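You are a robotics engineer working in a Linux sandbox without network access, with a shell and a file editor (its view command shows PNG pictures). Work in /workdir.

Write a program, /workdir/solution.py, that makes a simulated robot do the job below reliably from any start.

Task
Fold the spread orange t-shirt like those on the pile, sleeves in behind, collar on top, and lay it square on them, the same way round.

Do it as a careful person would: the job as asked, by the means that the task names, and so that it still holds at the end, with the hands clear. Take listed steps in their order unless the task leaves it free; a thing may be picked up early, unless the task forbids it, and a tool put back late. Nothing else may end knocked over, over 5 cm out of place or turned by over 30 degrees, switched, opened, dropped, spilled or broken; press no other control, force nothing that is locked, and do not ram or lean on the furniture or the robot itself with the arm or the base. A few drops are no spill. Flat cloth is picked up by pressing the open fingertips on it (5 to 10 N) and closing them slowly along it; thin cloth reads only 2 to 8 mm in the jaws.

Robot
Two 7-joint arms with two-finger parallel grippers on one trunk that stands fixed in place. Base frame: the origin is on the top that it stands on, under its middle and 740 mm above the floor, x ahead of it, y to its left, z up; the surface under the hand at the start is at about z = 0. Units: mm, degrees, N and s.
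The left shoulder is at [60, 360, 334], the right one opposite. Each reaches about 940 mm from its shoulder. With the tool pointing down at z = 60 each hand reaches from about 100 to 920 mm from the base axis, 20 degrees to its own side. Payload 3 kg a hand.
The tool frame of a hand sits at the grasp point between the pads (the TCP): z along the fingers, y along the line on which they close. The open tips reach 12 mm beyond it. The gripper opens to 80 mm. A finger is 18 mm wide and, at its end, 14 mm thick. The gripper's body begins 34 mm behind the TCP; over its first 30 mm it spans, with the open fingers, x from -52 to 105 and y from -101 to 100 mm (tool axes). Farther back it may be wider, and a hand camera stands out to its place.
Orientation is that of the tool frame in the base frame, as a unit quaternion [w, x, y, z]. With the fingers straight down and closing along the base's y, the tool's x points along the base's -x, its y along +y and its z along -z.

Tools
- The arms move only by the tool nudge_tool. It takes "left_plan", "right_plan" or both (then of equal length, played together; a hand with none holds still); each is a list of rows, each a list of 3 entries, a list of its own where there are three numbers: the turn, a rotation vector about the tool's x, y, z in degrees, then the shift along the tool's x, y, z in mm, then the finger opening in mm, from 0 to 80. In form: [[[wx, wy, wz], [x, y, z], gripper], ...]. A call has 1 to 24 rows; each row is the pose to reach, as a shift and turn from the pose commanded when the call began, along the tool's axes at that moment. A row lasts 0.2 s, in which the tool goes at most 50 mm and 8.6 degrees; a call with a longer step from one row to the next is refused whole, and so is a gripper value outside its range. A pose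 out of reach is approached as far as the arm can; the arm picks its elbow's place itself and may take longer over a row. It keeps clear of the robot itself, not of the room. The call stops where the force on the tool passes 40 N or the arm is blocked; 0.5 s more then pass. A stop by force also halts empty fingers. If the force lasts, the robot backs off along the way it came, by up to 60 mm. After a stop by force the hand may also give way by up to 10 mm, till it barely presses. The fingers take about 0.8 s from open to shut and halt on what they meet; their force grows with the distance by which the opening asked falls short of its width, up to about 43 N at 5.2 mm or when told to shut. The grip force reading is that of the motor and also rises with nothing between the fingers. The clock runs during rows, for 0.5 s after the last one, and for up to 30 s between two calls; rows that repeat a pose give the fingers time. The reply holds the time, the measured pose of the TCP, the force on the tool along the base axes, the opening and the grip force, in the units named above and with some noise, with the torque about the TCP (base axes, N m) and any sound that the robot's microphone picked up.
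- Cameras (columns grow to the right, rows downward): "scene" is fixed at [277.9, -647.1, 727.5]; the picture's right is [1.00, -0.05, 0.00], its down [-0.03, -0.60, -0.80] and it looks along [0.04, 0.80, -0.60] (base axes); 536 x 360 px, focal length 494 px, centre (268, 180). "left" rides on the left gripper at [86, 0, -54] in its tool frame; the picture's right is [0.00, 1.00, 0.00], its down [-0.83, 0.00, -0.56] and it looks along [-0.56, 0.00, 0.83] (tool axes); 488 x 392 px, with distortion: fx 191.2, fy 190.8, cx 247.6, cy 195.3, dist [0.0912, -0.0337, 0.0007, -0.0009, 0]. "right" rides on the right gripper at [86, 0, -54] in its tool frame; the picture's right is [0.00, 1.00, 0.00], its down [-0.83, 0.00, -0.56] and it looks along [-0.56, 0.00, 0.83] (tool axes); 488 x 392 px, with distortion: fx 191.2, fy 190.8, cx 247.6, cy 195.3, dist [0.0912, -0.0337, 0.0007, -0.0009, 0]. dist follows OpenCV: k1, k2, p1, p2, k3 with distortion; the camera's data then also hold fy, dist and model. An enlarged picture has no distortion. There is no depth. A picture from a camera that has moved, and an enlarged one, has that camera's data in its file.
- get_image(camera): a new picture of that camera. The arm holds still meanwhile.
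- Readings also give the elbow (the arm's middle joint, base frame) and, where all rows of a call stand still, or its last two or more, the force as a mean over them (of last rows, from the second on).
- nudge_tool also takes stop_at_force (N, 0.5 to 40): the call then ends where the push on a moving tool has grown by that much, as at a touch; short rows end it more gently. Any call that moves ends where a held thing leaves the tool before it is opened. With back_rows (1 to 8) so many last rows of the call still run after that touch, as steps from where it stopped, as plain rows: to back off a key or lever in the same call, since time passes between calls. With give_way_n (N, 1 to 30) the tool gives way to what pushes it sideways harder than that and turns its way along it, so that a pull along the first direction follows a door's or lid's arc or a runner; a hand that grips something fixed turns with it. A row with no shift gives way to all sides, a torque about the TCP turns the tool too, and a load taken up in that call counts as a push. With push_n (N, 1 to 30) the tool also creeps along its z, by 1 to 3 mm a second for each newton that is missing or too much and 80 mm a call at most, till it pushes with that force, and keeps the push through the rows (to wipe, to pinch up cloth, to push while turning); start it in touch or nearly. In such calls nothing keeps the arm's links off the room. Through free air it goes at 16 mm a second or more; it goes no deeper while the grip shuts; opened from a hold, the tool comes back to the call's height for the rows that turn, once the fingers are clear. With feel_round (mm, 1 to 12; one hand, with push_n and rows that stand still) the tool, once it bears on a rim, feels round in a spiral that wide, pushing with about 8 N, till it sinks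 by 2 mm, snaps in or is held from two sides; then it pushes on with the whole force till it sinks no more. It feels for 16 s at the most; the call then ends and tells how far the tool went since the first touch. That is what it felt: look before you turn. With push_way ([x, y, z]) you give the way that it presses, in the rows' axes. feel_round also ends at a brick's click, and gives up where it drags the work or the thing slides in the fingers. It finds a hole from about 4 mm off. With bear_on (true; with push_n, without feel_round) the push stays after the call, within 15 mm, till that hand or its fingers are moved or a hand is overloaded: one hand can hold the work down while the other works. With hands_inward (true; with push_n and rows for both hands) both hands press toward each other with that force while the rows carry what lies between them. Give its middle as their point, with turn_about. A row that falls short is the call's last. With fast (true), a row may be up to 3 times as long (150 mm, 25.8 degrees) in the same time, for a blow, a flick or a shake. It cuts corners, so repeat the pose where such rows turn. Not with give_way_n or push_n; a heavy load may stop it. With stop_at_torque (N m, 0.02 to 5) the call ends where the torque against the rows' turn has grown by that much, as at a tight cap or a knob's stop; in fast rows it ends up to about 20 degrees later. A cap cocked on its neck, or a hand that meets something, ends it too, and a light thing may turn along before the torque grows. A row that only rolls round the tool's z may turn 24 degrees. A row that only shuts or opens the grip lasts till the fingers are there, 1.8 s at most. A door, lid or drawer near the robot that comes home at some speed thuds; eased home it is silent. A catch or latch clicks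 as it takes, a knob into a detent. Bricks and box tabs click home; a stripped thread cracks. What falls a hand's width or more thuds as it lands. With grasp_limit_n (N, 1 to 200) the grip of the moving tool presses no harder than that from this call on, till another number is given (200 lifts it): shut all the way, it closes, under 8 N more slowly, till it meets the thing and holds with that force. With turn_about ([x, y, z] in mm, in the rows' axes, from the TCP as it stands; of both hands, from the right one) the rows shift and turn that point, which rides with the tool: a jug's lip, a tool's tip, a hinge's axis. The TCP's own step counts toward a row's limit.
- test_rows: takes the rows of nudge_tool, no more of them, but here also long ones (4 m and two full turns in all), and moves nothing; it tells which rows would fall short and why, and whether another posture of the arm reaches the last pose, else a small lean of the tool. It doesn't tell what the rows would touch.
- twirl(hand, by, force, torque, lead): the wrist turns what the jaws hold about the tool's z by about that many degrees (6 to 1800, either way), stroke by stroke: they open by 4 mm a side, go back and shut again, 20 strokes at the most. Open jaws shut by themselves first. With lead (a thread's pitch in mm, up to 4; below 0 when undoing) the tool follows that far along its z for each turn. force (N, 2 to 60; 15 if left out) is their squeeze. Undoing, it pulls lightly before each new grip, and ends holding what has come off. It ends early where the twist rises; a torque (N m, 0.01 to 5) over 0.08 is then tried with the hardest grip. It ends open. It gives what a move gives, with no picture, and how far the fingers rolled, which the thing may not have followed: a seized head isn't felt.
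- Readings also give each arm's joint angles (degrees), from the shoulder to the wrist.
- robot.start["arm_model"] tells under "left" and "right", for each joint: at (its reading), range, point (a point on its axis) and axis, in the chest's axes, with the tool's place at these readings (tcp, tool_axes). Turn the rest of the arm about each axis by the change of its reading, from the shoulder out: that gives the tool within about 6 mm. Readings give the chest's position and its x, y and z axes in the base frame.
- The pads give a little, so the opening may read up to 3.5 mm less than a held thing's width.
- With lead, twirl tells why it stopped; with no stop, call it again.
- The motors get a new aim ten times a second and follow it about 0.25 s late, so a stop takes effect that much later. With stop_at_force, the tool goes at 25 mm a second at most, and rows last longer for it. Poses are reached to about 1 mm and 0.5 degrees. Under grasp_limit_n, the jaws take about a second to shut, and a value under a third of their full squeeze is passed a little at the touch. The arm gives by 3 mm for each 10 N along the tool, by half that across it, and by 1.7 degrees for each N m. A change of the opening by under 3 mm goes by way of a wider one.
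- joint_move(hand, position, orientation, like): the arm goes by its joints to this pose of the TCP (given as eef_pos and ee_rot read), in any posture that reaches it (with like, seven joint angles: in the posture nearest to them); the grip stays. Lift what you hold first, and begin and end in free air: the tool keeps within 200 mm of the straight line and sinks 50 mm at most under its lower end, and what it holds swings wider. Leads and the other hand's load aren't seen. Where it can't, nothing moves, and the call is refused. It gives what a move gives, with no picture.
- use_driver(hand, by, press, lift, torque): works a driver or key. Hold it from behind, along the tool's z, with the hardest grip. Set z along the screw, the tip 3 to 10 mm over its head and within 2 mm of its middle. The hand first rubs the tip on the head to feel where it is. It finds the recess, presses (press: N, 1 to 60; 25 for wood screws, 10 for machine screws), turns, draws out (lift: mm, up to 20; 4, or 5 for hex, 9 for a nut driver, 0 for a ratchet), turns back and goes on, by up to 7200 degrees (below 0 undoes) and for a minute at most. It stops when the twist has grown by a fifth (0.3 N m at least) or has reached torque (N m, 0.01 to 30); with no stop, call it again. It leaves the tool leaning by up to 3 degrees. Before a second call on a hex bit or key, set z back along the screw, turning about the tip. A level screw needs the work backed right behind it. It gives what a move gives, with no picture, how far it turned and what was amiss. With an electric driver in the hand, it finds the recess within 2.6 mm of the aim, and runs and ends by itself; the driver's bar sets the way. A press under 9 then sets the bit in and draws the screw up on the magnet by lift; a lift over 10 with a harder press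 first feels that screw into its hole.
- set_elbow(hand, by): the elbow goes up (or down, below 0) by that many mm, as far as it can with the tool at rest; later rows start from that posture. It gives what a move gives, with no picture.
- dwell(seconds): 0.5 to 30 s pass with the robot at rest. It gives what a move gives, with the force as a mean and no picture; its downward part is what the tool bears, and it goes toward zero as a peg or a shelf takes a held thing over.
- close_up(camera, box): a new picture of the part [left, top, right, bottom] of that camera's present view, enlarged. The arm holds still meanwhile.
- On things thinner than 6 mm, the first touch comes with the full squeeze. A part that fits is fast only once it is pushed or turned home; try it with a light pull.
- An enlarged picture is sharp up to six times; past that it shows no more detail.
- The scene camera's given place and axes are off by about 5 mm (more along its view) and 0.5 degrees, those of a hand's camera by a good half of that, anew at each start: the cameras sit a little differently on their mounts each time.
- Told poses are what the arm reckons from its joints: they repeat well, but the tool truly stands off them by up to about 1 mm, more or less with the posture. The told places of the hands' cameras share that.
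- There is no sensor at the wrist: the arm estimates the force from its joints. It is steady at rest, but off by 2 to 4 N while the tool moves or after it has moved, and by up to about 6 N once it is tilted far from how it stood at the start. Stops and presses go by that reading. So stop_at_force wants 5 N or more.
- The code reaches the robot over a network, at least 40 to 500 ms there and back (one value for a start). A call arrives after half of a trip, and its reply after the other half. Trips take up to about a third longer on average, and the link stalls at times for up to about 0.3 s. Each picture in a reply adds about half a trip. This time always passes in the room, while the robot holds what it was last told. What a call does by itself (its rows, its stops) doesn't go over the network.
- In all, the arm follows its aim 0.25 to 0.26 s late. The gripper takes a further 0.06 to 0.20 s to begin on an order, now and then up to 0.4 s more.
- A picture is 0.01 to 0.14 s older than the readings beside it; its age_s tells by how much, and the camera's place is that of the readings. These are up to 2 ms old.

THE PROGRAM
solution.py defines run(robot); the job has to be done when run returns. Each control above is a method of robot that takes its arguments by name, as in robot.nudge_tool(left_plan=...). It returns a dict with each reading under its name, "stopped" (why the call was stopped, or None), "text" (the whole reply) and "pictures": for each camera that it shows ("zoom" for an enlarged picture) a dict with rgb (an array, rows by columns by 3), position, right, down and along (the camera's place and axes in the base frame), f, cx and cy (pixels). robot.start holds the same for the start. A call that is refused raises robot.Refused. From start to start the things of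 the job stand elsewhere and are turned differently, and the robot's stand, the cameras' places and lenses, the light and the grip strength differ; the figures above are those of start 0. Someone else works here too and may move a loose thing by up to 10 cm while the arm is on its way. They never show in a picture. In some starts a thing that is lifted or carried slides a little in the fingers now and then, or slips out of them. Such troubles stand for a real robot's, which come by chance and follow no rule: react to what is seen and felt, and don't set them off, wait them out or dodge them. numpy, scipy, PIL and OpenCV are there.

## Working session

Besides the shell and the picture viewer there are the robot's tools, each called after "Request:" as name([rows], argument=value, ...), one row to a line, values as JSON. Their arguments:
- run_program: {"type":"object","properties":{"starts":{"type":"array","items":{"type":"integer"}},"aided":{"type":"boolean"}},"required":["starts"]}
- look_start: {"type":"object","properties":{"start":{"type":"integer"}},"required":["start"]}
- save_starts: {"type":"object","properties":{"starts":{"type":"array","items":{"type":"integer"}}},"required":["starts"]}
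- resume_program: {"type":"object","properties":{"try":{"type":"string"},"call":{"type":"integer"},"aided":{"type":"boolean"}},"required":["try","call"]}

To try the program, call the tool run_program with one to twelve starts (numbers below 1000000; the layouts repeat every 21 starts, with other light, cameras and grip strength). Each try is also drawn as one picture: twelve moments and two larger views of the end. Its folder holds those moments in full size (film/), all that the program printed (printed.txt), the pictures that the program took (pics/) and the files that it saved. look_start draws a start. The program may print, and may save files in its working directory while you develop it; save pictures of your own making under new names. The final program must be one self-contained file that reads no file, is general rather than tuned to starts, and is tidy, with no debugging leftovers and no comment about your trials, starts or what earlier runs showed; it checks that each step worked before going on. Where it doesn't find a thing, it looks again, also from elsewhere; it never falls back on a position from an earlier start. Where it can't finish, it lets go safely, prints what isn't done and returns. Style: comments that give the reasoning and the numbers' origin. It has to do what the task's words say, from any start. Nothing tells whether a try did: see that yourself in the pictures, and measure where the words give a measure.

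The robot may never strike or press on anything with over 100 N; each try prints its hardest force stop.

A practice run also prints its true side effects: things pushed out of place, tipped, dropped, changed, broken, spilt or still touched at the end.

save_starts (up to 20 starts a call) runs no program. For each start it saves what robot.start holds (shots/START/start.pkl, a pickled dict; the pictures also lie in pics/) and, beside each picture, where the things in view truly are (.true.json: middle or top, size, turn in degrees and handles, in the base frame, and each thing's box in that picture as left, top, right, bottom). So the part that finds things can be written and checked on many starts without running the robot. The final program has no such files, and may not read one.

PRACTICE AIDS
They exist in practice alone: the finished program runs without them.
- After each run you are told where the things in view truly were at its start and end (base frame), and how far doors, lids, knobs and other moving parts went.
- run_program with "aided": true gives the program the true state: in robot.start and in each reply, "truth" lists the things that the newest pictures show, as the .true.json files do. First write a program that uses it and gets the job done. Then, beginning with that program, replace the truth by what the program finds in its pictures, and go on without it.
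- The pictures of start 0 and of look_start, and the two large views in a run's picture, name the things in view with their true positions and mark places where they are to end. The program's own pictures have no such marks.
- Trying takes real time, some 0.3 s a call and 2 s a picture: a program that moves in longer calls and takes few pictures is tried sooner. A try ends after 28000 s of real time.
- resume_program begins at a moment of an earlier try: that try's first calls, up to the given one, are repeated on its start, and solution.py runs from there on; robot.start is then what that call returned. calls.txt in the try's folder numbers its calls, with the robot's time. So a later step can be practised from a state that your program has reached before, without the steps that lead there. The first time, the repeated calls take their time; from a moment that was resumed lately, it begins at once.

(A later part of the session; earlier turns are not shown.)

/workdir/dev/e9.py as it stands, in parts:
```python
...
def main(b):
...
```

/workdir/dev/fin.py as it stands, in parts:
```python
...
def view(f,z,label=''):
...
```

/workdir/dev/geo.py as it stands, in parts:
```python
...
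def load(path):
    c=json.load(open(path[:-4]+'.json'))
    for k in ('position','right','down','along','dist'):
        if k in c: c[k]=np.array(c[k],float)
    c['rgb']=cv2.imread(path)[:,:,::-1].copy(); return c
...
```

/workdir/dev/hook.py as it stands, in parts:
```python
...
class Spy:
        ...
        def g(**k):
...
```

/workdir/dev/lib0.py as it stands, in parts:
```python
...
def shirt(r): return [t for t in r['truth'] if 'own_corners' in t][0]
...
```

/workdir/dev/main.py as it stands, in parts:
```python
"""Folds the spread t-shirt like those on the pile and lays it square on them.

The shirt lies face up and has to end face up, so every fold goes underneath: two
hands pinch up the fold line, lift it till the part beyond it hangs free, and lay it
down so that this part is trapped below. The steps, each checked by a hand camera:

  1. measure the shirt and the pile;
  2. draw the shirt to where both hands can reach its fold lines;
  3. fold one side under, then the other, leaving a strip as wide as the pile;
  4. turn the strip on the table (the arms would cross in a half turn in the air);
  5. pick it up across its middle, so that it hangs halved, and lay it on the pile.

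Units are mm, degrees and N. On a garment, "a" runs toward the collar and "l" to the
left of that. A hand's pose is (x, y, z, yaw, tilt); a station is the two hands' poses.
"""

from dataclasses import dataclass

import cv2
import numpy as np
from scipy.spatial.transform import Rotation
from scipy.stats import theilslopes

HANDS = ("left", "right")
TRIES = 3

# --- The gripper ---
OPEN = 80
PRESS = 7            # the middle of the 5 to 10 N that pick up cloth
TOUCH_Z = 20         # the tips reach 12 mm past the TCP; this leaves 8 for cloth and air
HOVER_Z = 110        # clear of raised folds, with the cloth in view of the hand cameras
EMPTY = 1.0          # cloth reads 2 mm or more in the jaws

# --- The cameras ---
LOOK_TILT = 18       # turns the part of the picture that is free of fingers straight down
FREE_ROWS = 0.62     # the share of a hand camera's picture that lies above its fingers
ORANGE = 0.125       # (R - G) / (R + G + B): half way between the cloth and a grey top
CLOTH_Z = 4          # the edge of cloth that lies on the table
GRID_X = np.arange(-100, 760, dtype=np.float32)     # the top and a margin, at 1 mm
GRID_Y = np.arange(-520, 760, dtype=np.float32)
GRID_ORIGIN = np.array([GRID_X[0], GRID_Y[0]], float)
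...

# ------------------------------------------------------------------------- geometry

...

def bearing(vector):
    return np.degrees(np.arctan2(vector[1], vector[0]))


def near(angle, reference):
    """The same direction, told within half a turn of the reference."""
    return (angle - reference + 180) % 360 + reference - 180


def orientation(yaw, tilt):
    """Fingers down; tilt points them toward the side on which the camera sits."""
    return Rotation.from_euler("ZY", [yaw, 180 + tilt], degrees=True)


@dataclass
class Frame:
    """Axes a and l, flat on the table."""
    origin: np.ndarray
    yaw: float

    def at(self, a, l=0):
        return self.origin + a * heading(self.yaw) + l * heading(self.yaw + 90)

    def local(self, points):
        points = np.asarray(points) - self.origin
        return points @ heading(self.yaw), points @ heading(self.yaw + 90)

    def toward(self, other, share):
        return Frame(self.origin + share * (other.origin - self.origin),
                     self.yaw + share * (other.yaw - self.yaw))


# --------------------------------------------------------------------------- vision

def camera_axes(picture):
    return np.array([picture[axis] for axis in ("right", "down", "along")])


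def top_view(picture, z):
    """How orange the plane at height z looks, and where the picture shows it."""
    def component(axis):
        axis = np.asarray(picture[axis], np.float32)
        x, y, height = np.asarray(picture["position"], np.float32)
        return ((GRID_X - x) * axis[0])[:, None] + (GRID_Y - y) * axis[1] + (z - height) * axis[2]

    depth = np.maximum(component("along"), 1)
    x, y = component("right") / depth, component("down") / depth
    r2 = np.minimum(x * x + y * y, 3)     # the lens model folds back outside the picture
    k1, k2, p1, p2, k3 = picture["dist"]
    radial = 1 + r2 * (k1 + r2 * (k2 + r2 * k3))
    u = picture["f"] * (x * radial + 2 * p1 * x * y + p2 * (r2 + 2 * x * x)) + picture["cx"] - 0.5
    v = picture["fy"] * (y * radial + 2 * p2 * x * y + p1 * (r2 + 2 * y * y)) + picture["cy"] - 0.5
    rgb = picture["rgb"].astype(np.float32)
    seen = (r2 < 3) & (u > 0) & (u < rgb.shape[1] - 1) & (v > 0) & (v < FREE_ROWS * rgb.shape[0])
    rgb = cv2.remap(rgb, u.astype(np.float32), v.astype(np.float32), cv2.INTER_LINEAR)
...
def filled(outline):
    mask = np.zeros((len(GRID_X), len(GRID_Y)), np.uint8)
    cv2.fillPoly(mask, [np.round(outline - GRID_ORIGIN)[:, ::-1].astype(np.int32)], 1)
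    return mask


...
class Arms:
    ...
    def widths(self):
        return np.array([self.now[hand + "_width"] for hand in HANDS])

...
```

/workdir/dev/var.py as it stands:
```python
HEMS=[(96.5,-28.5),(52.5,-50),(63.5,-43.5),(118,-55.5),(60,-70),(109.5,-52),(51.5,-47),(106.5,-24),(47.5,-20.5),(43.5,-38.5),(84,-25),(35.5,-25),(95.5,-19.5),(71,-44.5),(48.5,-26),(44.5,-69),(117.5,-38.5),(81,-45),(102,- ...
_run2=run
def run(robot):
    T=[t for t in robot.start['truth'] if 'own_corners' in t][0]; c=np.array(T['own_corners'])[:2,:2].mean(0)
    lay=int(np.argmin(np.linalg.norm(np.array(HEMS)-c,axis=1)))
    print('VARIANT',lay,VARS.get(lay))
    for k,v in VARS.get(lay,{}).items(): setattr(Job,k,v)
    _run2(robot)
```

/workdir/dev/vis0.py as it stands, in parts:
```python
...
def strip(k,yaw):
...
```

```bash
cd /workdir; cp dev/main.py dev/main_v1.py; python3 - <<'E'
s=open('dev/main_v1.py').read()
head=s[:s.index('# ------------------------------------------------------------------------- geometry')]
geom=s[s.index('# ------------------------------------------------------------------------- geometry'):s.index('@dataclass\nclass Garment')]
new_head='''"""Folds the spread t-shirt like those on the pile and lays it square on them.

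The shirt lies face up and has to end face up, so every fold goes underneath: two
hands pinch up the fold line, lift it till the part beyond it hangs free, and lay it
down so that this part is trapped below. After measuring the pile, the steps are:

  1. draw the shirt to where both hands can reach its fold lines;
  2. fold one side under, then the other, leaving a strip as wide as the pile;
  3. turn the strip on the table (the arms would cross in a half turn in the air);
  4. pick it up across its middle, so that it hangs halved, and lay it on the pile.

A fresh picture decides which step comes next. So each step is checked before the next
one, and is done again if it failed or if someone has moved the shirt.

Units are mm, degrees and N. On a garment, "a" runs toward the collar and "l" to the
left of that. A hand's pose is (x, y, z, yaw, tilt); a station is the two hands' poses.
"""

from dataclasses import dataclass

import cv2
import numpy as np
from scipy.spatial.transform import Rotation
from scipy.stats import theilslopes

HANDS = ("left", "right")
MOST_STEPS = 14      # six are needed; the rest are for doing some of them again

# --- The gripper ---
OPEN = 80
PRESS = 7            # the middle of the 5 to 10 N that pick up cloth
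TOUCH_Z = 20         # the tips reach 12 mm past the TCP; this leaves 8 for cloth and air
HOVER_Z = 110        # clear of raised folds, with the cloth in view of the hand cameras
EMPTY = 1.0          # cloth reads 2 mm or more in the jaws

# --- The cameras ---
LOOK_TILT = 18       # turns the part of the picture that is free of fingers straight down
FREE_ROWS = 0.62     # the share of a hand camera's picture that lies above its fingers
TABLE_VIEW = 600     # camera heights; that part reaches 0.54 of the height to all sides
PILE_VIEW = 420
ORANGE = 0.125       # (R - G) / (R + G + B): half way between the cloth and a grey top
CLOTH_Z = 4          # the edge of cloth that lies on the table
HALF_THICK = 11      # a folded shirt is about 22 mm thick, and widest half way up
MOVED = 15           # three times what a camera is off by
GRID_X = np.arange(-100, 760, dtype=np.float32)     # the top and a margin, at 1 mm
GRID_Y = np.arange(-520, 760, dtype=np.float32)
GRID_ORIGIN = np.array([GRID_X[0], GRID_Y[0]], float)

# --- Places that suit the arms ---
# The near hand's camera (105 mm out) must pass the robot's post while the hand holds
# the hem, and each hand must keep off the other arm's foot.
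HEM_X, HEM_Y = 132, (-35, -15)
TURN_AT = np.array([420.0, -10.0])     # the middle of the turned strip
OVER_TABLE = (360, -30)                # a camera here sees all that both arms reach
OVER_LEFT = (440, 440)                 # and here the left arm's own side
# Out of the other camera's view. A hand that comes within 330 mm of its own shoulder
# makes the elbow swing round, so the left one goes to the hem by way of a gate.
PARKED = {"left": (460, 280, 280, 0, 0), "right": (480, -260, 280, 0, 0)}
GATE = (330, 60, 190, 0, 0)

# --- The folds ---
NEAT = 25            # the task's limit for the size and for each edge
GAP, LEANS, SHIFT, EXTRA, TAPER, NARROW, BITE, LEAST = 152, (13, 23), 9, 0, 0, 0, 76, 5.5


class Trouble(Exception):
    """A step did not work out."""


'''
rest='''@dataclass
class Garment:
    """An orange patch as seen from above."""
    outline: np.ndarray
    middle: np.ndarray
    logo: np.ndarray      # the middle of the white print on its chest; None if none shows
    whole: bool           # nothing of it is cut off by the picture's edge
    eye: np.ndarray       # where the camera was

    def far_end(self):
        """The bearing from the print to the end that is farthest from it.

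        That is the hem, or the collar once the shirt is halved.
        """
        # Most of the outline runs along or across the garment. Taken four times, the
        # bearings of all those pieces agree.
        x, y = (np.roll(self.outline, 20, axis=0) - self.outline).T
        axis = np.degrees(np.angle(np.exp(4j * np.arctan2(y, x)).sum())) / 4
        return max(axis + np.arange(0, 360, 90),
                   key=lambda yaw: Frame(self.logo, yaw).local(self.outline)[0].max())


def nearest(picture, z, spot):
    """The orange patch of a garment's size that lies nearest to a spot, or None."""
    score, seen = top_view(picture, z)
    rim = cv2.erode(seen.astype(np.uint8), np.ones((5, 5)), borderValue=0) == 0
    found = []
    for contour in cv2.findContours((score > ORANGE).astype(np.uint8), cv2.RETR_EXTERNAL,
                                    cv2.CHAIN_APPROX_NONE)[0]:
        if cv2.contourArea(contour) < 150 ** 2:
            continue
        cells = contour[:, 0, ::-1]
        outline = cells + GRID_ORIGIN
        inside = filled(outline)
        # Print that curves round a fold looks different from each side, so leave it out.
        flat = cv2.distanceTransform(inside, cv2.DIST_L2, 3) > 28
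        white = np.argwhere(flat & (score < ORANGE))
        found.append(Garment(outline, np.argwhere(inside).mean(axis=0) + GRID_ORIGIN,
                             white.mean(axis=0) + GRID_ORIGIN if len(white) > 500 else None,
                             not rim[cells[:, 0], cells[:, 1]].any(), picture["position"]))
    found = [garment for garment in found if np.linalg.norm(garment.middle - spot) < 300]
    return min(found, key=lambda garment: np.linalg.norm(garment.middle - spot), default=None)


def print_height(one, other):
    """Where the rays meet that two views, both taken for z = 0, have to the print."""
    slant = np.subtract(*((view.eye[:2] - view.logo) / view.eye[2] for view in (one, other)))
    return (other.logo - one.logo) @ slant / (slant @ slant)


class Shape:
    """A garment's outline in its own axes, with a = 0 at the end opposite the collar.

    The a axis follows its middle line (along=0.5) or its right edge (0).
    """

    def __init__(self, garment, yaw, along=0.5):
        self.outline, self.logo = garment.outline, garment.logo
        self.frame = Frame(garment.middle, yaw)
        for _ in range(4):
            self._take_edges()
            slope, offset = theilslopes(self.right + along * self.widths, self.stations,
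                                        method="joint")[:2]
            self.frame = Frame(self.frame.at(0, offset),
                               self.frame.yaw + np.degrees(np.arctan(slope)))
        self._take_edges()

    def _take_edges(self):
        a, _ = self.frame.local(self.outline)
        self.frame = Frame(self.frame.at(a.min()), self.frame.yaw)
        self.a, self.l = self.frame.local(self.outline)
        self.length = self.a.max()
        # The corners are round, and the shoulders slope over the last 40 mm.
        self.stations = np.linspace(25, self.length - 45, 25)
        cuts = [self.l[abs(self.a - a) < 1.5] for a in self.stations]
        self.right = np.array([cut.min() for cut in cuts])
        self.left = np.array([cut.max() for cut in cuts])
        self.widths = self.left - self.right
        self.width = np.median(self.widths)

    def ends(self, l):
        """Where a line along the garment enters and leaves it."""
        cut = self.a[abs(self.l - l) < 1.5]
        if not len(cut) or np.ptp(cut) < 0.8 * self.length:
            raise Trouble("a fold line does not run over the whole shirt")
        return cut.min(), cut.max()

    def centre(self):
        return Frame(self.frame.at(self.length / 2, np.median(self.left + self.right) / 2),
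                     self.frame.yaw)


def drift(picture, outline, z, region=True):
    """How far a garment has shifted from its outline, judged by the part in view."""
    score, seen = top_view(picture, z)
    votes = np.where(score > ORANGE, 1, -1) * (seen & region)
    reach = 120    # things are moved by 100 mm at the most
    votes = np.pad(votes[::2, ::2].astype(np.float32), reach // 2)
    fit = cv2.matchTemplate(votes, filled(outline)[::2, ::2].astype(np.float32), cv2.TM_CCORR)
    shifts = np.moveaxis(np.indices(fit.shape), 0, -1) * 2 - reach
    # Where the view cannot tell shifts apart, the shortest one wins.
    fit -= 3 * np.linalg.norm(shifts, axis=2)
    return shifts[np.unravel_index(fit.argmax(), fit.shape)].astype(float)


# ----------------------------------------------------------------------------- arms

class Arms:
    """Both arms, moved together along straight lines between stations."""

    def __init__(self, robot):
        self.robot = robot
        self.now = robot.start
        self.opening = OPEN
        self.trail = []       # the stations passed since cloth was picked up

    def _measured(self, hand):
        w, x, y, z = self.now[hand + "_ee_rot"]
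        return np.array(self.now[hand + "_eef_pos"], float), Rotation.from_quat([x, y, z, w])

    def station(self):
        poses = []
        # The left wrist has most of its travel clockwise, the right one anticlockwise.
        for hand, mid_travel in zip(HANDS, (-45, 90)):
            position, rotation = self._measured(hand)
            yaw, tilt, _ = (rotation * orientation(0, 0).inv()).as_euler("ZYX", degrees=True)
            poses.append([*position, near(yaw, mid_travel), tilt])
        return np.array(poses)

    def thinnest_hold(self):
        return min(self.now[hand + "_width"] for hand in HANDS)

    def _plan(self, hand, poses):
        position, rotation = self._measured(hand)
        back = rotation.inv()
        return [[(back * orientation(*pose[3:])).as_rotvec(degrees=True).tolist(),
                 back.apply(pose[:3] - position).tolist(), self.opening] for pose in poses]

    def _play(self, rows, **options):
        left, right = (self._plan(hand, rows[:, i]) for i, hand in enumerate(HANDS))
        self.now = self.robot.nudge_tool(left_plan=left, right_plan=right, **options)
        misses = rows - self.station()
        distances = np.linalg.norm(misses[..., :3], axis=2).max(axis=1)
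        if self.trail:
            self.trail += list(rows[:distances.argmin() + 1])
            if self.thinnest_hold() < EMPTY:
                raise Trouble("the cloth slipped from a hand")
        if self.now["stopped"]:
            raise Trouble(f"a move was stopped: {self.now['stopped']}")
        if distances[-1] > 8 or abs(misses[-1, :, 3:]).max() > 4:
            raise Trouble("a hand fell short of its place")

    def move(self, *stations, step=44, opening=None, **options):
        """Goes through the stations, within the limits of a row (50 mm, 8.6 degrees)."""
        if opening is not None:
            self.opening = opening
        rows, last = [], self.station()
        for station in stations:
            change = np.asarray(station, float) - last
            count = int(np.ceil(max(np.linalg.norm(change[:, :3], axis=1).max() / step,
                                    np.linalg.norm(change[:, 3:], axis=1).max() / 7.6, 0.1)))
            rows += [last + change * (i + 1) / count for i in range(count)]
            last = rows[-1]
        for part in np.array_split(np.array(rows), -(-len(rows) // 24)):    # 24 rows a call
            self._play(part, **options)

    def reaches(self, hand, pose):
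        plan = self._plan(hand, np.array([pose]))
        return "every row is in reach" in self.robot.test_rows(**{hand + "_plan": plan})["text"]

    def stay(self, opening, rows=1, **options):
        self.opening = opening
        plan = [[[0, 0, 0], [0, 0, 0], opening]] * rows
        self.now = self.robot.nudge_tool(left_plan=plan, right_plan=plan, **options)

    def rise(self, by):
        self.move(self.station() + (0, 0, by, 0, 0))

    def press(self):
        """Creeps down till both hands bear on the cloth."""
        for _ in range(3):
            self.stay(self.opening, rows=3, push_n=PRESS)
            if min(self.now[hand + "_contact_force"][2] for hand in HANDS) > PRESS / 2:
                return
        raise Trouble("the fingers do not bear on the cloth")

    def pinch(self, least):
        """Picks up a ridge of cloth in each hand; it must read least mm in the jaws."""
        bite = self.opening
        self.press()
        self.stay(0, push_n=PRESS)
        if self.thinnest_hold() < least:
            self.stay(bite, push_n=PRESS)    # opening under pressure spreads the ridge again
            raise Trouble("a pinch holds too little cloth")
        self.trail = [self.station() + (0, 0, 8, 0, 0)]

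    def release(self, opening):
        self.trail = []
        self.stay(opening)

    def let_go(self):
        """Takes held cloth back the way it came, opens the hands and lifts them clear."""
        way_back, self.trail = self.trail[::-1], []
        try:
            if way_back:
                self.move(*way_back)
        finally:
            self.release(max(self.opening, 30))
            if self.station()[:, 2].min() < HOVER_Z:
                self.rise(60)


# -------------------------------------------------------------------------- the job

def looking(spot, height, yaw):
    """The hand's pose that puts its camera (at 86, 0, -54 on the tool) over a spot."""
    camera = orientation(yaw, LOOK_TILT).apply([86, 0, -54])
    return (*(np.array([*spot, height]) - camera), yaw, LOOK_TILT)


def across(frame, a, z, leans, gap):
    """Both hands on a line across the garment, gap apart, with their cameras outward.

    The wrists are wider than the gap, so the hands lean away from each other.
    """
    return np.array([(*frame.at(a, -gap / 2), z, frame.yaw + 90, -leans[0]),
                     (*frame.at(a, gap / 2), z, frame.yaw + 270, -leans[1])])


class Job:
    def __init__(self, robot):
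        self.robot = robot
        self.arms = Arms(robot)
        self.camera_fix = {hand: np.zeros(2) for hand in HANDS}    # turns with the hand
        self.pile = self.pile_top = None
        self.left_to_do = "the shirt is not folded"

    # --- Looking ---

    def picture(self, hand):
        return self.robot.get_image(camera=hand)["pictures"][hand]

    def look(self, hand, spot, height, z, yaw=0):
        """Finds the garment nearest to a spot, looking from elsewhere if need be."""
        spot = np.array(spot, float)
        fix = Frame(np.zeros(2), yaw).at(*self.camera_fix[hand])
        for aside in ((0, 0), (0, 0), (60, -100), (-40, 100)):
            self.arms.move([looking(spot + aside, height, yaw) if name == hand else PARKED[name]
                            for name in HANDS], opening=OPEN)
            picture = self.picture(hand)
            picture = {**picture, "position": np.add(picture["position"], (*fix, 0))}
            garment = nearest(picture, z, spot)
            if garment and garment.whole and garment.logo is not None:
                return garment
            if garment:
                spot = np.clip(garment.middle, (280, spot[1] - 150), (480, spot[1] + 150))
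            height = min(height + 60, 640)    # as high as the arms hold a camera here
        raise Trouble("a garment is not to be seen whole, with its print on top")

    def check_unmoved(self, shape):
        """With the hands above the cloth: does it still lie where it was measured?"""
        if np.linalg.norm(drift(self.picture("left"), shape.outline, CLOTH_Z)) > MOVED:
            raise Trouble("the shirt has been moved")

    def calibrate(self, hand, spot, height, z, yaws):
        """Two views, half a turn apart, miss a print by as much to opposite sides."""
        first, second = (self.look(hand, spot, height, z, yaw) for yaw in yaws)
        error = np.array(Frame(second.logo, yaws[0]).local(first.logo)) / 2
        if np.linalg.norm(error) > MOVED:
            raise Trouble("a garment has been moved")
        self.camera_fix[hand] -= error
        print("#", hand, "camera off by", error.round(1))
        return first.middle

    def survey(self):
        """Corrects both cameras and measures the pile."""
        self.calibrate("right", OVER_TABLE, TABLE_VIEW, CLOTH_Z, (0, 180))
        spot = self.look("left", OVER_LEFT, PILE_VIEW, 0).middle
        # Three views along a line give the height twice; the two agree if nothing moved.
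        views = [self.look("left", spot + (0, aside), PILE_VIEW, 0) for aside in (-100, 0, 100)]
        heights = [print_height(*views[:2]), print_height(*views[1:])]
        print("# heights", np.round(heights, 1))
        if np.ptp(heights) > MOVED:
            raise Trouble("the pile has been moved")
        self.pile_top = np.mean(heights)
        spot = self.calibrate("left", spot, PILE_VIEW, self.pile_top, (90, -90))
        self.locate_pile(spot)

    def locate_pile(self, spot):
        garment = self.look("left", spot, PILE_VIEW, self.pile_top - HALF_THICK)
        self.pile = Shape(garment, near(garment.far_end(), -180))
        print(f"# pile: {self.pile.length:.0f} x {self.pile.width:.0f} mm, {self.pile_top:.0f} high, "
              f"middle {self.pile.centre().origin.round(1)}, yaw {self.pile.frame.yaw:.1f}")

    # --- Moving the shirt on the table ---

    def draw_into_place(self, shirt, goal):
        """Drags the spread shirt by the end that leads, since pulled cloth stays flat."""
        a = shirt.length - 57 if shirt.frame.origin[0] < HEM_X + 12 else 45
        l = 0.74 * shirt.widths[0] / 2

        def hands(frame, z):
            return [(*frame.at(a, side * l), height, frame.yaw, 0)
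                    for side, height in zip((1, -1), np.broadcast_to(z, 2))]

        self.arms.move(hands(shirt.frame, HOVER_Z), opening=30)
        self.check_unmoved(shirt)
        self.arms.move(hands(shirt.frame, TOUCH_Z - 2))
        self.arms.press()
        self.arms.move(hands(goal, self.arms.station()[:, 2]), step=12, push_n=5)
        self.arms.rise(60)

    def slide(self, shape, goal):
        """Shifts and turns the folded shirt under pressed, wide open fingers at both ends."""
        start = shape.centre()
        # The hands bear 70 mm inside the ends, and the near one stays clear of the post.
        arm = shape.length / 2 - max(70, HEM_X + 30 - shape.frame.origin[0])
        bulge = 25 * abs(goal.yaw - start.yaw) / 90    # keeps a turning end off the far edge

        def hands(share, z):
            frame, z = start.toward(goal, share), np.broadcast_to(z, 2)
            inward = (bulge * np.sin(np.pi * share), 0)
            return [(*frame.at(-arm) - inward, z[0], frame.yaw, 0),
                    (*frame.at(arm) - inward, z[1], frame.yaw + 180, 0)]

        ways_in = [GATE if start.yaw > -45 else PARKED["left"], (560, -30, 300, 90, 0)]
        self.arms.move(ways_in, hands(0, HOVER_Z), opening=OPEN)
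        self.check_unmoved(shape)
        self.arms.move(hands(0, TOUCH_Z + 1))
        self.arms.press()
        z = self.arms.station()[:, 2]
        self.arms.move(*[hands(share, z) for share in np.linspace(0, 1, 21)[1:]], push_n=6)
        self.arms.rise(70)

    # --- Folding ---

    def fold_under(self, shape, lines, side, draw_taut):
        """Folds under what lies to one side of a line (its l at the hem and the shoulder)."""
        ends = shape.ends(lines[0])[0] + 15, shape.ends(lines[1])[1] - 16
        flap = (side * (shape.l - lines[1])).max()

        def hands(inward, z, taut=1.5):
            # The near hand is tilted a little, or its wrist would be at its limit.
            return [(*shape.frame.at(a + out * taut, l - side * inward), z, shape.frame.yaw, tilt)
                    for a, l, out, tilt in zip(ends, lines, (-1, 1), (5, 0))]

        self.arms.move([GATE, (560, -60, 300, 0, 0)], hands(0, HOVER_Z, 0), opening=36)
        self.check_unmoved(shape)
        self.arms.move(hands(0, TOUCH_Z - 2, 0))
        self.arms.pinch(least=EMPTY)
        self.arms.move(hands(15, 50), hands(flap - 12, flap + 18), step=25)
        if draw_taut:
            way = [hands(flap - 49, flap - 9), hands(-5, 32), hands(-18, 24)]
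        else:
            way = [hands(flap - 44, flap - 11), hands(5, 36), hands(-3, 28)]
        self.arms.move(*way, step=18)
        self.arms.release(30)
        self.arms.rise(55)

    def pick_up(self, strip):
        leans, gap = LEANS, GAP
        fold = Frame(strip.centre().at(SHIFT), strip.frame.yaw)
        over = across(fold, 0, 130, leans, gap)
        self.arms.move([PARKED["left"], (*fold.at(0, 110), 300, 110, 0)],
                       [(*fold.at(-110, -110), 170, 0, -leans[0]), over[1]], over, opening=BITE)
        self.check_unmoved(strip)
        self.arms.move(across(fold, 0, TOUCH_Z + 2, leans, gap))
        self.arms.pinch(least=LEAST)
        gap = np.linalg.norm(np.subtract(*self.arms.station()[:, :2])) + 2
        height = self.pile_top + strip.length / 2 + 24
        first, leans = leans, np.add(leans, EXTRA)
        self.arms.move(across(fold, 0, 60, first, gap), across(fold, 0, height, leans, gap), step=25)
        return fold, leans, gap, height

    def lay_on_pile(self, fold, leans, gap, height):
        pile = self.pile
        start = Frame(pile.frame.at(pile.length - 5), pile.frame.yaw)
        self.arms.move(*[across(fold.toward(start, share), 0, height, leans, gap)
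                         for share in np.linspace(0, 1, 21)[1:]])
        a, _ = start.local(np.stack(np.meshgrid(GRID_X, GRID_Y, indexing="ij"), axis=-1))
        print("# pile drift", drift(self.picture("left"), pile.outline, self.pile_top - HALF_THICK, a < -110))
        end = (30, self.pile_top + 34)
        for lean in range(leans[1], 60, 3):
            if self.arms.reaches("right", across(pile.frame, end[0] - 8, end[1], (0, lean), gap)[1]):
                break
        print("# lean", lean)
        last = (leans[0], lean)
        self.arms.move(across(pile.frame, pile.length - 20, height - 40, leans, gap),
                       across(pile.frame, end[0] + 15, end[1] + 11, last, gap),
                       across(pile.frame, *end, last, gap), step=18)
        self.picture("scene")
        self.arms.release(50)
        self.arms.move(across(pile.frame, end[0] - 6, end[1] + 70, last, gap))

    def faults(self):
        garment = self.look("left", self.pile.centre().origin, PILE_VIEW, self.pile_top + HALF_THICK)
        a, l = self.pile.frame.local(garment.outline)
        shape = Shape(garment, self.pile.frame.yaw)
        print("# final a", a.min().round(), a.max().round(), "l", l.min().round(), l.max().round(), "yaw", round(shape.frame.yaw, 1), shape.widths.round()[::3],
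              "logo", np.round(self.pile.frame.local(garment.logo)), "pile's", np.round(self.pile.frame.local(self.pile.logo)))

    # --- The order of things ---

    def next_step(self):
        """Looks at the shirt and does what its state calls for. True once it is on the pile."""
        garment = self.look("right", OVER_TABLE, TABLE_VIEW, CLOTH_Z)
        yaw, half = near(garment.far_end() + 180, 0), self.pile.width / 2
        _, l = Frame(garment.logo, yaw).local(garment.outline)
        # A spread sleeve reaches some 160 mm beyond the fold line.
        right_open, left_open = -l.min() > half + 2 * NEAT, l.max() > half + 2 * NEAT
        shape = Shape(garment, yaw, along=0.5 if right_open == left_open else 0)
        hem, yaw = shape.frame.origin, shape.frame.yaw
        print(f"# shirt {right_open} {left_open} {shape.length:.0f} long, hem {hem.round(1)} yaw {yaw:.1f}",
              shape.widths.round()[::3], "logo", np.round(shape.frame.local(shape.logo)))
        if shape.length < 1.8 * self.pile.length or right_open > left_open:
            raise Trouble("the shirt does not lie flat")

        if right_open:
            goal = Frame(np.array([HEM_X, np.clip(hem[1], *HEM_Y)]), 0)
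            if np.linalg.norm(goal.origin - hem) > 12 or abs(yaw) > 3:
                self.draw_into_place(shape, goal)
            else:
                self.fold_under(shape, np.array([8, 2 + TAPER]) + NARROW - half, -1, draw_taut=True)
        elif left_open:
            goal = Frame(np.array([HEM_X + shape.length / 2, HEM_Y[1]]), 0)
            along, aside = goal.local(shape.centre().origin)
            if abs(along) > 20 or abs(aside) > 50 or abs(yaw) > 8:
                self.slide(shape, goal)
            else:
                self.fold_under(shape, 2 * (half - NARROW) - np.array([12, 1 + 2 * TAPER]), 1, draw_taut=False)
        elif abs(shape.widths - self.pile.width).max() > 2 * NEAT:
            raise Trouble("the sides are not folded straight")
        elif np.linalg.norm(shape.centre().origin - TURN_AT) > 30 or abs(yaw + 90) > 8:
            self.slide(shape, Frame(TURN_AT, -90))
        else:
            self.left_to_do = "the shirt is not halved and not on the pile"
            self.locate_pile(self.pile.centre().origin)
            self.lay_on_pile(*self.pick_up(shape))
            return True
        return False

    def run(self):
        for _ in range(MOST_STEPS):
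            try:
                if self.pile is None:
                    self.survey()
                elif self.next_step():
                    return self.faults()
            except (Trouble, self.robot.Refused) as trouble:
                print(f"Setback: {trouble}.")
                self.arms.let_go()
        return self.left_to_do


def run(robot):
    job = Job(robot)
    try:
        faults = job.run()
    except (Trouble, robot.Refused) as trouble:
        faults = f"{job.left_to_do} ({trouble})"
    print(f"Not done: {faults}." if faults else "The shirt lies folded on the pile.")
'''
geom=geom.replace('''def camera_axes(picture):
    return np.array([picture[axis] for axis in ("right", "down", "along")])


''','').replace('''def bearing(vector):
    return np.degrees(np.arctan2(vector[1], vector[0]))


''','')
open('dev/main.py','w').write(new_head+geom+rest)
E
cat > dev/t2.py <<'E'
import sys,glob,time; sys.path.insert(0,'dev')
import geo, numpy as np
from main import *
for f in sorted(glob.glob('runs/016_start1[01]*/pics/*right.png')+glob.glob('runs/016_start135/pics/*right.png')+glob.glob('runs/016*/pics/00[58]_left.png')):
    p=geo.load(f)
    if p['position'][2]<400: continue
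    t=time.time(); g=nearest(p,4 if 'right' in f else 30,p['position'][:2])
    yaw=near(g.far_end()+180,0); a,l=Frame(g.logo,yaw).local(g.outline)
    ro,lo=-l.min()>155,l.max()>155
    s=Shape(g,yaw,0.5 if ro==lo else 0)
    print(f[5:],p['position'].round(),'%.2f'%(time.time()-t),g.whole,g.logo.round(1),'yaw %.1f %.1f'%(yaw,s.frame.yaw),l.min().round(),l.max().round(),s.centre().origin.round())
E
python3 dev/t2.py
```

```text
016_start106/pics/002_right.png [339. -31. 608.] 0.11 True [372.8 -97.9] yaw -8.4 -9.2 -278.0 274.0 [296. -87.]
016_start106/pics/005_left.png [439. 440. 421.] 0.06 True [474.  439.4] yaw -0.1 1.6 -100.0 114.0 [436. 448.]
016_start106/pics/008_left.png [440. 440. 421.] 0.06 True [479.7 439.3] yaw 0.1 1.9 -99.0 114.0 [442. 448.]
016_start106/pics/009_right.png [339. -31. 606.] 0.07 True [ 372.3 -100.5] yaw -8.4 -9.2 -279.0 275.0 [296. -90.]
016_start106/pics/021_right.png [378. -34. 578.] 0.07 True [454.3 -33.3] yaw 0.2 0.4 -278.0 274.0 [379. -36.]
016_start106/pics/036_right.png [380.  -8. 579.] 0.07 True [456.3 -62.6] yaw 3.8 -0.5 -116.0 272.0 [377. -28.]
016_start106/pics/050_right.png [380. -28. 579.] 0.07 True [456.7 -45.4] yaw 1.7 1.5 -112.0 103.0 [376. -51.]
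016_start106/pics/063_right.png [422. -10. 578.] 0.06 True [423.9 -91.8] yaw -89.4 -89.6 -111.0 102.0 [419. -12.]
016_start118/pics/002_right.png [338. -30. 608.] 0.06 True [389.8  17.5] yaw 9.1 10.1 -277.0 277.0 [314.   3.]
016_start118/pics/008_right.png [338. -30. 607.] 0.06 True [388.2   7.9] yaw 9.1 10.1 -279.0 278.0 [314.  -7.]
016_start118/pics/018_right.png [382. -30. 580.] 0.06 True [457.3 -28.4] yaw -0.4 -0.4 -277.0 275.0 [380. -30.]
016_start118/pics/032_right.png [379.  -9. 579.] 0.06 True [457.  -61.9] yaw 2.9 -0.6 -110.0 271.0 [378. -24.]
016_start118/pics/047_right.png [378. -31. 578.] 0.06 True [457.3 -48.9] yaw 0.1 0.1 -105.0 107.0 [376. -48.]
016_start118/pics/058_right.png [420. -10. 579.] 0.06 True [419.9 -86.7] yaw -89.4 -89.4 -107.0 108.0 [420.  -6.]
016_start122/pics/005_left.png [441. 441. 420.] 0.05 True [478.  441.1] yaw -0.3 1.3 -99.0 111.0 [441. 449.]
016_start122/pics/008_left.png [442. 441. 420.] 0.05 True [474.9 437.8] yaw -0.2 1.4 -98.0 112.0 [438. 446.]
016_start128/pics/005_left.png [439. 440. 421.] 0.05 True [475.3 439.2] yaw -0.4 1.0 -100.0 113.0 [438. 447.]
016_start128/pics/008_left.png [439. 441. 422.] 0.05 True [476.2 439.9] yaw -0.4 1.3 -100.0 113.0 [438. 449.]
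016_start131/pics/008_left.png [440. 438. 420.] 0.05 True [476.3 440.9] yaw -0.0 1.4 -100.0 114.0 [439. 449.]
016_start135/pics/002_right.png [340. -30. 608.] 0.06 True [367.2 -65.9] yaw -4.9 -5.4 -280.0 277.0 [290. -59.]
016_start135/pics/005_left.png [439. 440. 420.] 0.05 True [475.  444.3] yaw -0.2 1.2 -99.0 112.0 [437. 452.]
016_start135/pics/008_left.png [438. 440. 421.] 0.05 True [477.8 435.3] yaw -0.2 1.4 -99.0 112.0 [440. 443.]
016_start135/pics/009_right.png [341. -31. 606.] 0.06 True [366.7 -68.6] yaw -5.1 -5.6 -281.0 277.0 [290. -63.]
016_start135/pics/022_right.png [383. -32. 578.] 0.06 True [458.  -34.3] yaw 0.2 0.1 -278.0 276.0 [382. -35.]
016_start135/pics/038_right.png [382.  -8. 578.] 0.06 True [460.3 -69.3] yaw 2.7 -1.8 -108.0 274.0 [383. -27.]
016_start135/pics/055_right.png [380. -28. 578.] 0.06 True [459.3 -55.5] yaw -1.2 -1.3 -100.0 112.0 [379. -48.]
016_start135/pics/066_right.png [420. -10. 578.] 0.06 True [416.  -88.5] yaw -89.8 -89.7 -101.0 112.0 [420.  -8.]
```

```bash
cd /workdir; sed -i 's/^TABLE_VIEW = 600 /TABLE_VIEW = 610 /; s/^OVER_TABLE = (360, -30)/OVER_TABLE = (340, -30)/' dev/main.py
sed -i 's/setattr(Job,k,v)/globals()[k]=v/' dev/var.py
cat dev/main.py dev/hook.py dev/var.py > solution.py
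cat >> solution.py <<'E'
LEAST=1.0
VARS={0:dict(TAPER=10),1:dict(TAPER=16),2:dict(GAP=134,LEANS=(17,24)),3:dict(GAP=134,LEANS=(17,24),TAPER=10),
4:dict(GAP=120,LEANS=(17,24)),5:dict(GAP=120,LEANS=(20,24),TAPER=10),6:dict(GAP=108,LEANS=(24,24)),7:dict(EXTRA=8,TAPER=10),
8:dict(GAP=134,LEANS=(17,24),EXTRA=8,TAPER=6),9:dict(TAPER=10,NARROW=4,BITE=80),10:dict(LEANS=(20,24),TAPER=10),11:dict(GAP=168,TAPER=10)}
E
python3 -c "import solution"
```

```text
(no output)
```

Request:
run_program(starts=[315,316,317,318,319,320,321,322,323,324,325,326], aided=true)

```text
start 315: the program ran to its end; ended at 162 s after 92 calls; force stops 0; side effects: none; picture: runs/018_start315/film.png
truly, at the start (base frame, mm): spread orange t-shirt middle [355.0, -4.0, 2.0], its own corners (two of the hem, then the upper outer ends) [[80.0, 153.0, 2.0], [113.0, -210.0, 3.0], [507.0, -266.0, 3.0], [456.0, 281.0, 3.0]], the middle of its top edge [578.0, 17.0, 2.0], 100% lying open; folded orange t-shirt middle [437.0, 446.0, 31.0], turned 91.0 degrees; folded orange t-shirt middle [440.0, 442.0, 10.0], turned 89.0 degrees
truly, at the end (base frame, mm): spread orange t-shirt middle [452.0, 446.0, 58.0], its own corners (two of the hem, then the upper outer ends) [[323.0, 376.0, 57.0], [352.0, 488.0, 48.0], [407.0, 483.0, 75.0], [411.0, 459.0, 59.0]], the middle of its top edge [340.0, 440.0, 51.0], 26% lying open; folded orange t-shirt middle [437.0, 446.0, 31.0], turned 91.0 degrees; folded orange t-shirt middle [440.0, 442.0, 10.0], turned 89.0 degrees
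 g0.1 J[7, 44, 29, 109, -10, 51, -141]
[76] rows=3 P t=138.3 real=1167  | [343, -22, 19] F3.4 w75.9 g0.0 J[-57, -52, 127, 135, 79, 27, 7] | [493, -21, 18] F6.7 w75.6 g0.1 J[7, 44, 28, 110, -10, 50, -141]
[77] rows=3 P t=139.5 real=1186  | [344, -22, 18] F5.9 w75.9 g0.1 J[-57, -52, 127, 135, 79, 27, 6] | [493, -21, 18] F8.6 w75.6 g0.0 J[7, 44, 28, 110, -10, 50, -140]
[78] rows=1 P t=142.1 real=1269  | [344, -22, 18] F6.8 w6.9 g29.1 J[-57, -52, 127, 135, 80, 27, 7] | [492, -21, 18] F8.0 w7.3 g27.8 J[7, 44, 28, 109, -10, 51, -141]
[79] rows=12  t=145.1 real=1359  | [342, -22, 300] F-0.1 w6.9 g29.0 J[-21, -47, 72, 138, 43, 58, 25] | [492, -23, 299] F-0.3 w7.3 g27.1 J[-2, 16, 40, 105, 3, 81, -144]
[80] rows=20  t=149.7 real=1486  | [327, 520, 302] F-0.5 w6.6 g28.0 J[-14, -40, -21, 157, -2, 67, -119] | [325, 370, 302] F0.7 w7.3 g26.9 J[50, 35, 25, 84, -7, 43, -19]
[81]   truth left [323.0, 444.0, 203.0] 320.0 [[320.0, 386.0, 60.0], [341.0, 482.0, 67.0], [307.0, 481.0, 171.0], [326.0, 460.0, 173.0]] [296.0, 436.0, 96.0]
# pile drift [ 0. -8.]
# lean 29
[85] rows=19  t=154.6 real=1596  | [527, 522, 70] F1.0 w6.6 g27.8 J[-1, 23, -18, 133, 35, 35, -139] | [529, 372, 70] F1.7 w7.3 g26.9 J[46, 80, 24, 39, -6, 40, -41]
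[86]   truth scene [453.0, 446.0, 58.0] 91.0 [[325.0, 376.0, 57.0], [353.0, 488.0, 49.0], [410.0, 485.0, 75.0], [413.0, 460.0, 59.0]] [341.0, 439.0, 52.0]
[87] rows=1  t=155.8 real=1620  | [527, 522, 69] F0.0 w49.5 g0.0 J[-2, 23, -18, 133, 36, 35, -139] | [528, 372, 70] F0.4 w49.8 g0.1 J[46, 80, 24, 39, -6, 41, -41]
[88] rows=2  t=157.0 real=1634  | [533, 522, 139] F0.5 w49.5 g0.1 J[1, 13, -22, 134, 26, 41, -131] | [535, 372, 139] F-0.7 w49.8 g0.0 J[44, 72, 25, 44, -6, 44, -40]
[89] rows=15  t=161.6 real=1640  | [503, 447, 341] F0.5 w79.5 g0.0 J[8, -6, -17, 122, -4, 82, -8] | [480, -260, 280] F-0.3 w79.9 g0.1 J[21, -16, -7, 144, -3, 52, 16]
[90]   truth left [452.0, 446.0, 58.0] 82.0 [[323.0, 376.0, 57.0], [352.0, 488.0, 48.0], [407.0, 483.0, 75.0], [411.0, 459.0, 59.0]] [340.0, 440.0, 51.0]
# final a -11.0 237.0 l -112.0 124.0 yaw -178.1 [201. 196. 197. 205. 213. 219. 228. 233. 236.] logo [73.  1.] pile's [81.  9.]
The shirt lies folded on the pile.
[91]   truth left [452.0, 446.0, 58.0] 82.0 [[323.0, 376.0, 57.0], [352.0, 488.0, 48.0], [407.0, 483.0, 75.0], [411.0, 459.0, 59.0]] [340.0, 440.0, 51.0]
[92]   truth scene [452.0, 446.0, 58.0] 82.0 [[323.0, 376.0, 57.0], [352.0, 488.0, 48.0], [407.0, 483.0, 75.0], [411.0, 459.0, 59.0]] [340.0, 440.0, 51.0]

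start 316: the program ran to its end; ended at 149 s after 84 calls; force stops 0; side effects: none; picture: runs/018_start316/film.png
truly, at the start (base frame, mm): spread orange t-shirt middle [309.0, -90.0, 2.0], its own corners (two of the hem, then the upper outer ends) [[81.0, 130.0, 2.0], [24.0, -230.0, 3.0], [391.0, -381.0, 3.0], [477.0, 161.0, 3.0]], the middle of its top edge [530.0, -125.0, 2.0], 100% lying open; folded orange t-shirt middle [437.0, 446.0, 31.0], turned 91.0 degrees; folded orange t-shirt middle [440.0, 442.0, 10.0], turned 89.0 degrees
truly, at the end (base frame, mm): spread orange t-shirt middle [449.0, 450.0, 57.0], its own corners (two of the hem, then the upper outer ends) [[338.0, 357.0, 46.0], [341.0, 489.0, 45.0], [408.0, 447.0, 46.0], [411.0, 499.0, 54.0]], the middle of its top edge [337.0, 434.0, 43.0], 25% lying open; folded orange t-shirt middle [436.0, 446.0, 31.0], turned 91.0 degrees; folded orange t-shirt middle [439.0, 442.0, 10.0], turned 89.0 degrees
57.0, -144.0, 5.0]] [428.0, -245.0, 2.0]
[67] rows=3  t=123.4 real=1009  | [345, -22, 22] F0.0 w76.0 g0.1 J[-58, -51, 127, 135, 77, 26, 8] | [498, -20, 22] F-1.1 w75.6 g0.1 J[15, 42, 20, 108, -2, 52, -147]
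[68] rows=3 P t=124.6 real=1033  | [346, -21, 18] F6.8 w76.0 g0.0 J[-59, -51, 128, 135, 78, 26, 8] | [496, -19, 19] F9.3 w75.6 g0.0 J[15, 42, 20, 109, -2, 51, -146]
[69] rows=1 P t=127.2 real=1092  | [347, -21, 18] F7.3 w7.9 g17.2 J[-59, -51, 128, 135, 78, 26, 8] | [496, -19, 19] F7.5 w7.6 g16.3 J[15, 42, 20, 109, -2, 50, -146]
[70] rows=12  t=130.2 real=1175  | [346, -21, 299] F-2.8 w7.6 g16.6 J[-22, -47, 72, 138, 42, 57, 25] | [496, -20, 300] F-2.4 w7.6 g15.5 J[9, 16, 27, 103, 6, 82, -146]
[71] rows=20  t=134.9 real=1303  | [326, 520, 301] F-0.6 w7.2 g15.7 J[-13, -40, -23, 157, -3, 67, -118] | [328, 371, 303] F0.3 w7.2 g15.4 J[54, 34, 18, 83, -2, 43, -22]
[72]   truth left [327.0, 445.0, 202.0] 321.0 [[342.0, 355.0, 58.0], [336.0, 485.0, 65.0], [346.0, 438.0, 145.0], [316.0, 498.0, 177.0]] [307.0, 427.0, 96.0]
# pile drift [  2. -16.]
# lean 32
[77] rows=20  t=140.1 real=1462  | [526, 526, 64] F6.8 w7.6 g16.7 J[-1, 24, -19, 132, 36, 35, -140] | [528, 375, 65] F8.8 w7.2 g15.5 J[46, 80, 21, 40, 2, 37, -46]
[78]   truth scene [453.0, 450.0, 56.0] 86.0 [[340.0, 357.0, 48.0], [343.0, 489.0, 46.0], [411.0, 447.0, 46.0], [416.0, 500.0, 55.0]] [341.0, 434.0, 50.0]
[79] rows=1  t=142.7 real=1527  | [526, 526, 65] F2.9 w49.3 g0.1 J[-1, 24, -20, 132, 36, 35, -139] | [529, 375, 67] F0.1 w49.7 g0.2 J[46, 80, 22, 40, 2, 38, -46]
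[80] rows=2  t=143.8 real=1549  | [531, 524, 128] F1.1 w49.7 g0.1 J[1, 15, -23, 133, 28, 41, -133] | [534, 373, 125] F-1.2 w50.0 g0.0 J[45, 71, 21, 48, 2, 38, -45]
[81] rows=15  t=148.2 real=1554  | [504, 447, 342] F0.1 w79.6 g0.1 J[10, -6, -19, 122, -5, 82, -7] | [479, -258, 281] F1.0 w79.9 g0.1 J[30, -17, -16, 144, -6, 52, 19]
[82]   truth left [449.0, 450.0, 57.0] 85.0 [[338.0, 357.0, 46.0], [341.0, 489.0, 45.0], [408.0, 447.0, 46.0], [411.0, 499.0, 54.0]] [337.0, 434.0, 43.0]
# final a -4.0 243.0 l -106.0 115.0 yaw -175.3 [196. 196. 199. 200. 207. 210. 213. 216. 219.] logo [76. -5.] pile's [80.  9.]
The shirt lies folded on the pile.
[83]   truth left [449.0, 450.0, 57.0] 85.0 [[338.0, 357.0, 46.0], [341.0, 489.0, 45.0], [408.0, 447.0, 46.0], [411.0, 499.0, 54.0]] [337.0, 434.0, 43.0]
[84]   truth scene [449.0, 450.0, 57.0] 85.0 [[338.0, 357.0, 46.0], [341.0, 489.0, 45.0], [408.0, 447.0, 46.0], [411.0, 499.0, 54.0]] [337.0, 434.0, 43.0]

start 317: the program ran to its end; ended at 149 s after 82 calls; force stops 0; side effects: none; picture: runs/018_start317/film.png
truly, at the start (base frame, mm): spread orange t-shirt middle [322.0, -18.0, 2.0], its own corners (two of the hem, then the upper outer ends) [[46.0, 138.0, 2.0], [81.0, -225.0, 3.0], [475.0, -279.0, 3.0], [421.0, 267.0, 3.0]], the middle of its top edge [545.0, 4.0, 2.0], 100% lying open; folded orange t-shirt middle [437.0, 446.0, 31.0], turned 91.0 degrees; folded orange t-shirt middle [440.0, 442.0, 10.0], turned 89.0 degrees
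truly, at the end (base frame, mm): spread orange t-shirt middle [449.0, 448.0, 55.0], its own corners (two of the hem, then the upper outer ends) [[343.0, 385.0, 47.0], [342.0, 491.0, 46.0], [403.0, 438.0, 46.0], [402.0, 461.0, 52.0]], the middle of its top edge [337.0, 441.0, 43.0], 27% lying open; folded orange t-shirt middle [437.0, 446.0, 31.0], turned 91.0 degrees; folded orange t-shirt middle [440.0, 442.0, 10.0], turned 89.0 degrees
0, -154.0, 5.0]] [415.0, -246.0, 2.0]
[65] rows=3  t=122.2 real=985  | [350, -19, 21] F-0.2 w75.9 g0.1 J[-59, -51, 130, 136, 78, 20, 8] | [484, -20, 22] F0.4 w75.6 g0.0 J[11, 42, 25, 111, -4, 51, -144]
[66] rows=3 P t=123.3 real=1008  | [351, -19, 18] F5.8 w75.9 g0.0 J[-60, -51, 130, 135, 78, 20, 7] | [484, -19, 19] F4.8 w75.6 g0.1 J[11, 42, 24, 111, -4, 50, -144]
[67] rows=1 P t=128.9 real=1192  | [352, -20, 18] F7.7 w7.3 g22.5 J[-59, -52, 130, 135, 78, 20, 8] | [483, -19, 19] F7.3 w8.0 g19.0 J[11, 42, 25, 111, -5, 50, -144]
[68] rows=12  t=131.9 real=1292  | [351, -20, 306] F-1.2 w7.0 g22.0 J[-20, -48, 71, 139, 41, 53, 25] | [485, -20, 306] F-1.4 w7.7 g18.3 J[3, 15, 34, 104, 6, 83, -145]
[69] rows=20  t=137.2 real=1448  | [327, 512, 310] F-1.5 w7.0 g21.3 J[-11, -40, -25, 156, -2, 70, -118] | [325, 379, 307] F-1.4 w7.3 g16.9 J[53, 35, 21, 82, -4, 43, -20]
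[70]   truth left [325.0, 445.0, 208.0] 324.0 [[330.0, 395.0, 75.0], [331.0, 483.0, 77.0], [348.0, 437.0, 151.0], [322.0, 459.0, 165.0]] [306.0, 445.0, 98.0]
# pile drift [ 0. -2.]
# lean 33
[75] rows=20  t=142.9 real=1610  | [525, 516, 71] F0.5 w7.0 g21.6 J[3, 24, -24, 132, 42, 40, -144] | [527, 381, 72] F0.5 w7.7 g17.1 J[46, 81, 25, 39, -3, 37, -44]
[76]   truth scene [449.0, 448.0, 56.0] 90.0 [[346.0, 384.0, 50.0], [343.0, 491.0, 47.0], [403.0, 438.0, 46.0], [403.0, 461.0, 53.0]] [338.0, 440.0, 46.0]
[77] rows=1  t=144.1 real=1636  | [525, 516, 72] F-1.0 w49.7 g0.1 J[3, 24, -24, 132, 42, 40, -143] | [527, 381, 71] F-1.1 w49.7 g0.1 J[46, 81, 25, 38, -2, 37, -44]
[78] rows=2  t=145.2 real=1649  | [530, 515, 142] F-0.2 w49.7 g0.0 J[5, 14, -27, 132, 32, 46, -136] | [533, 382, 142] F-2.3 w49.7 g0.1 J[44, 72, 25, 44, -2, 40, -43]
[79] rows=15  t=149.1 real=1655  | [503, 446, 341] F-0.6 w79.8 g0.0 J[11, -7, -20, 122, -5, 82, -7] | [479, -260, 279] F1.0 w79.8 g0.0 J[24, -17, -10, 145, -4, 51, 16]
[80]   truth left [449.0, 448.0, 55.0] 81.0 [[343.0, 385.0, 47.0], [342.0, 491.0, 46.0], [403.0, 438.0, 46.0], [402.0, 461.0, 52.0]] [337.0, 441.0, 43.0]
# final a -7.0 238.0 l -120.0 121.0 yaw -178.5 [209. 208. 215. 222. 228. 233. 238. 239. 240.] logo [76. -4.] pile's [80.  9.]
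The shirt lies folded on the pile.
[81]   truth left [449.0, 448.0, 55.0] 81.0 [[343.0, 385.0, 47.0], [342.0, 491.0, 46.0], [403.0, 438.0, 46.0], [402.0, 461.0, 52.0]] [337.0, 441.0, 43.0]
[82]   truth scene [449.0, 448.0, 55.0] 81.0 [[343.0, 385.0, 47.0], [342.0, 491.0, 46.0], [403.0, 438.0, 46.0], [402.0, 461.0, 52.0]] [337.0, 441.0, 43.0]

start 318: the program ran to its end; ended at 155 s after 86 calls; force stops 0; side effects: none; picture: runs/018_start318/film.png
truly, at the start (base frame, mm): spread orange t-shirt middle [376.0, -28.0, 2.0], its own corners (two of the hem, then the upper outer ends) [[99.0, 126.0, 2.0], [137.0, -237.0, 3.0], [531.0, -288.0, 3.0], [473.0, 258.0, 3.0]], the middle of its top edge [599.0, -5.0, 2.0], 100% lying open; folded orange t-shirt middle [437.0, 446.0, 31.0], turned 91.0 degrees; folded orange t-shirt middle [440.0, 442.0, 10.0], turned 89.0 degrees
truly, at the end (base frame, mm): spread orange t-shirt middle [452.0, 451.0, 57.0], its own corners (two of the hem, then the upper outer ends) [[334.0, 399.0, 46.0], [347.0, 489.0, 47.0], [405.0, 446.0, 47.0], [404.0, 484.0, 66.0]], the middle of its top edge [339.0, 446.0, 44.0], 25% lying open; folded orange t-shirt middle [437.0, 446.0, 31.0], turned 91.0 degrees; folded orange t-shirt middle [440.0, 442.0, 10.0], turned 89.0 degrees
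.7 g0.2 J[11, 42, 25, 110, -5, 51, -144]
[68] rows=3 P t=130.8 real=1183  | [353, -21, 20] F2.7 w75.8 g0.0 J[-87, -34, 150, 143, 24, 1, 45] | [485, -19, 19] F7.4 w75.7 g0.0 J[11, 42, 25, 110, -5, 50, -144]
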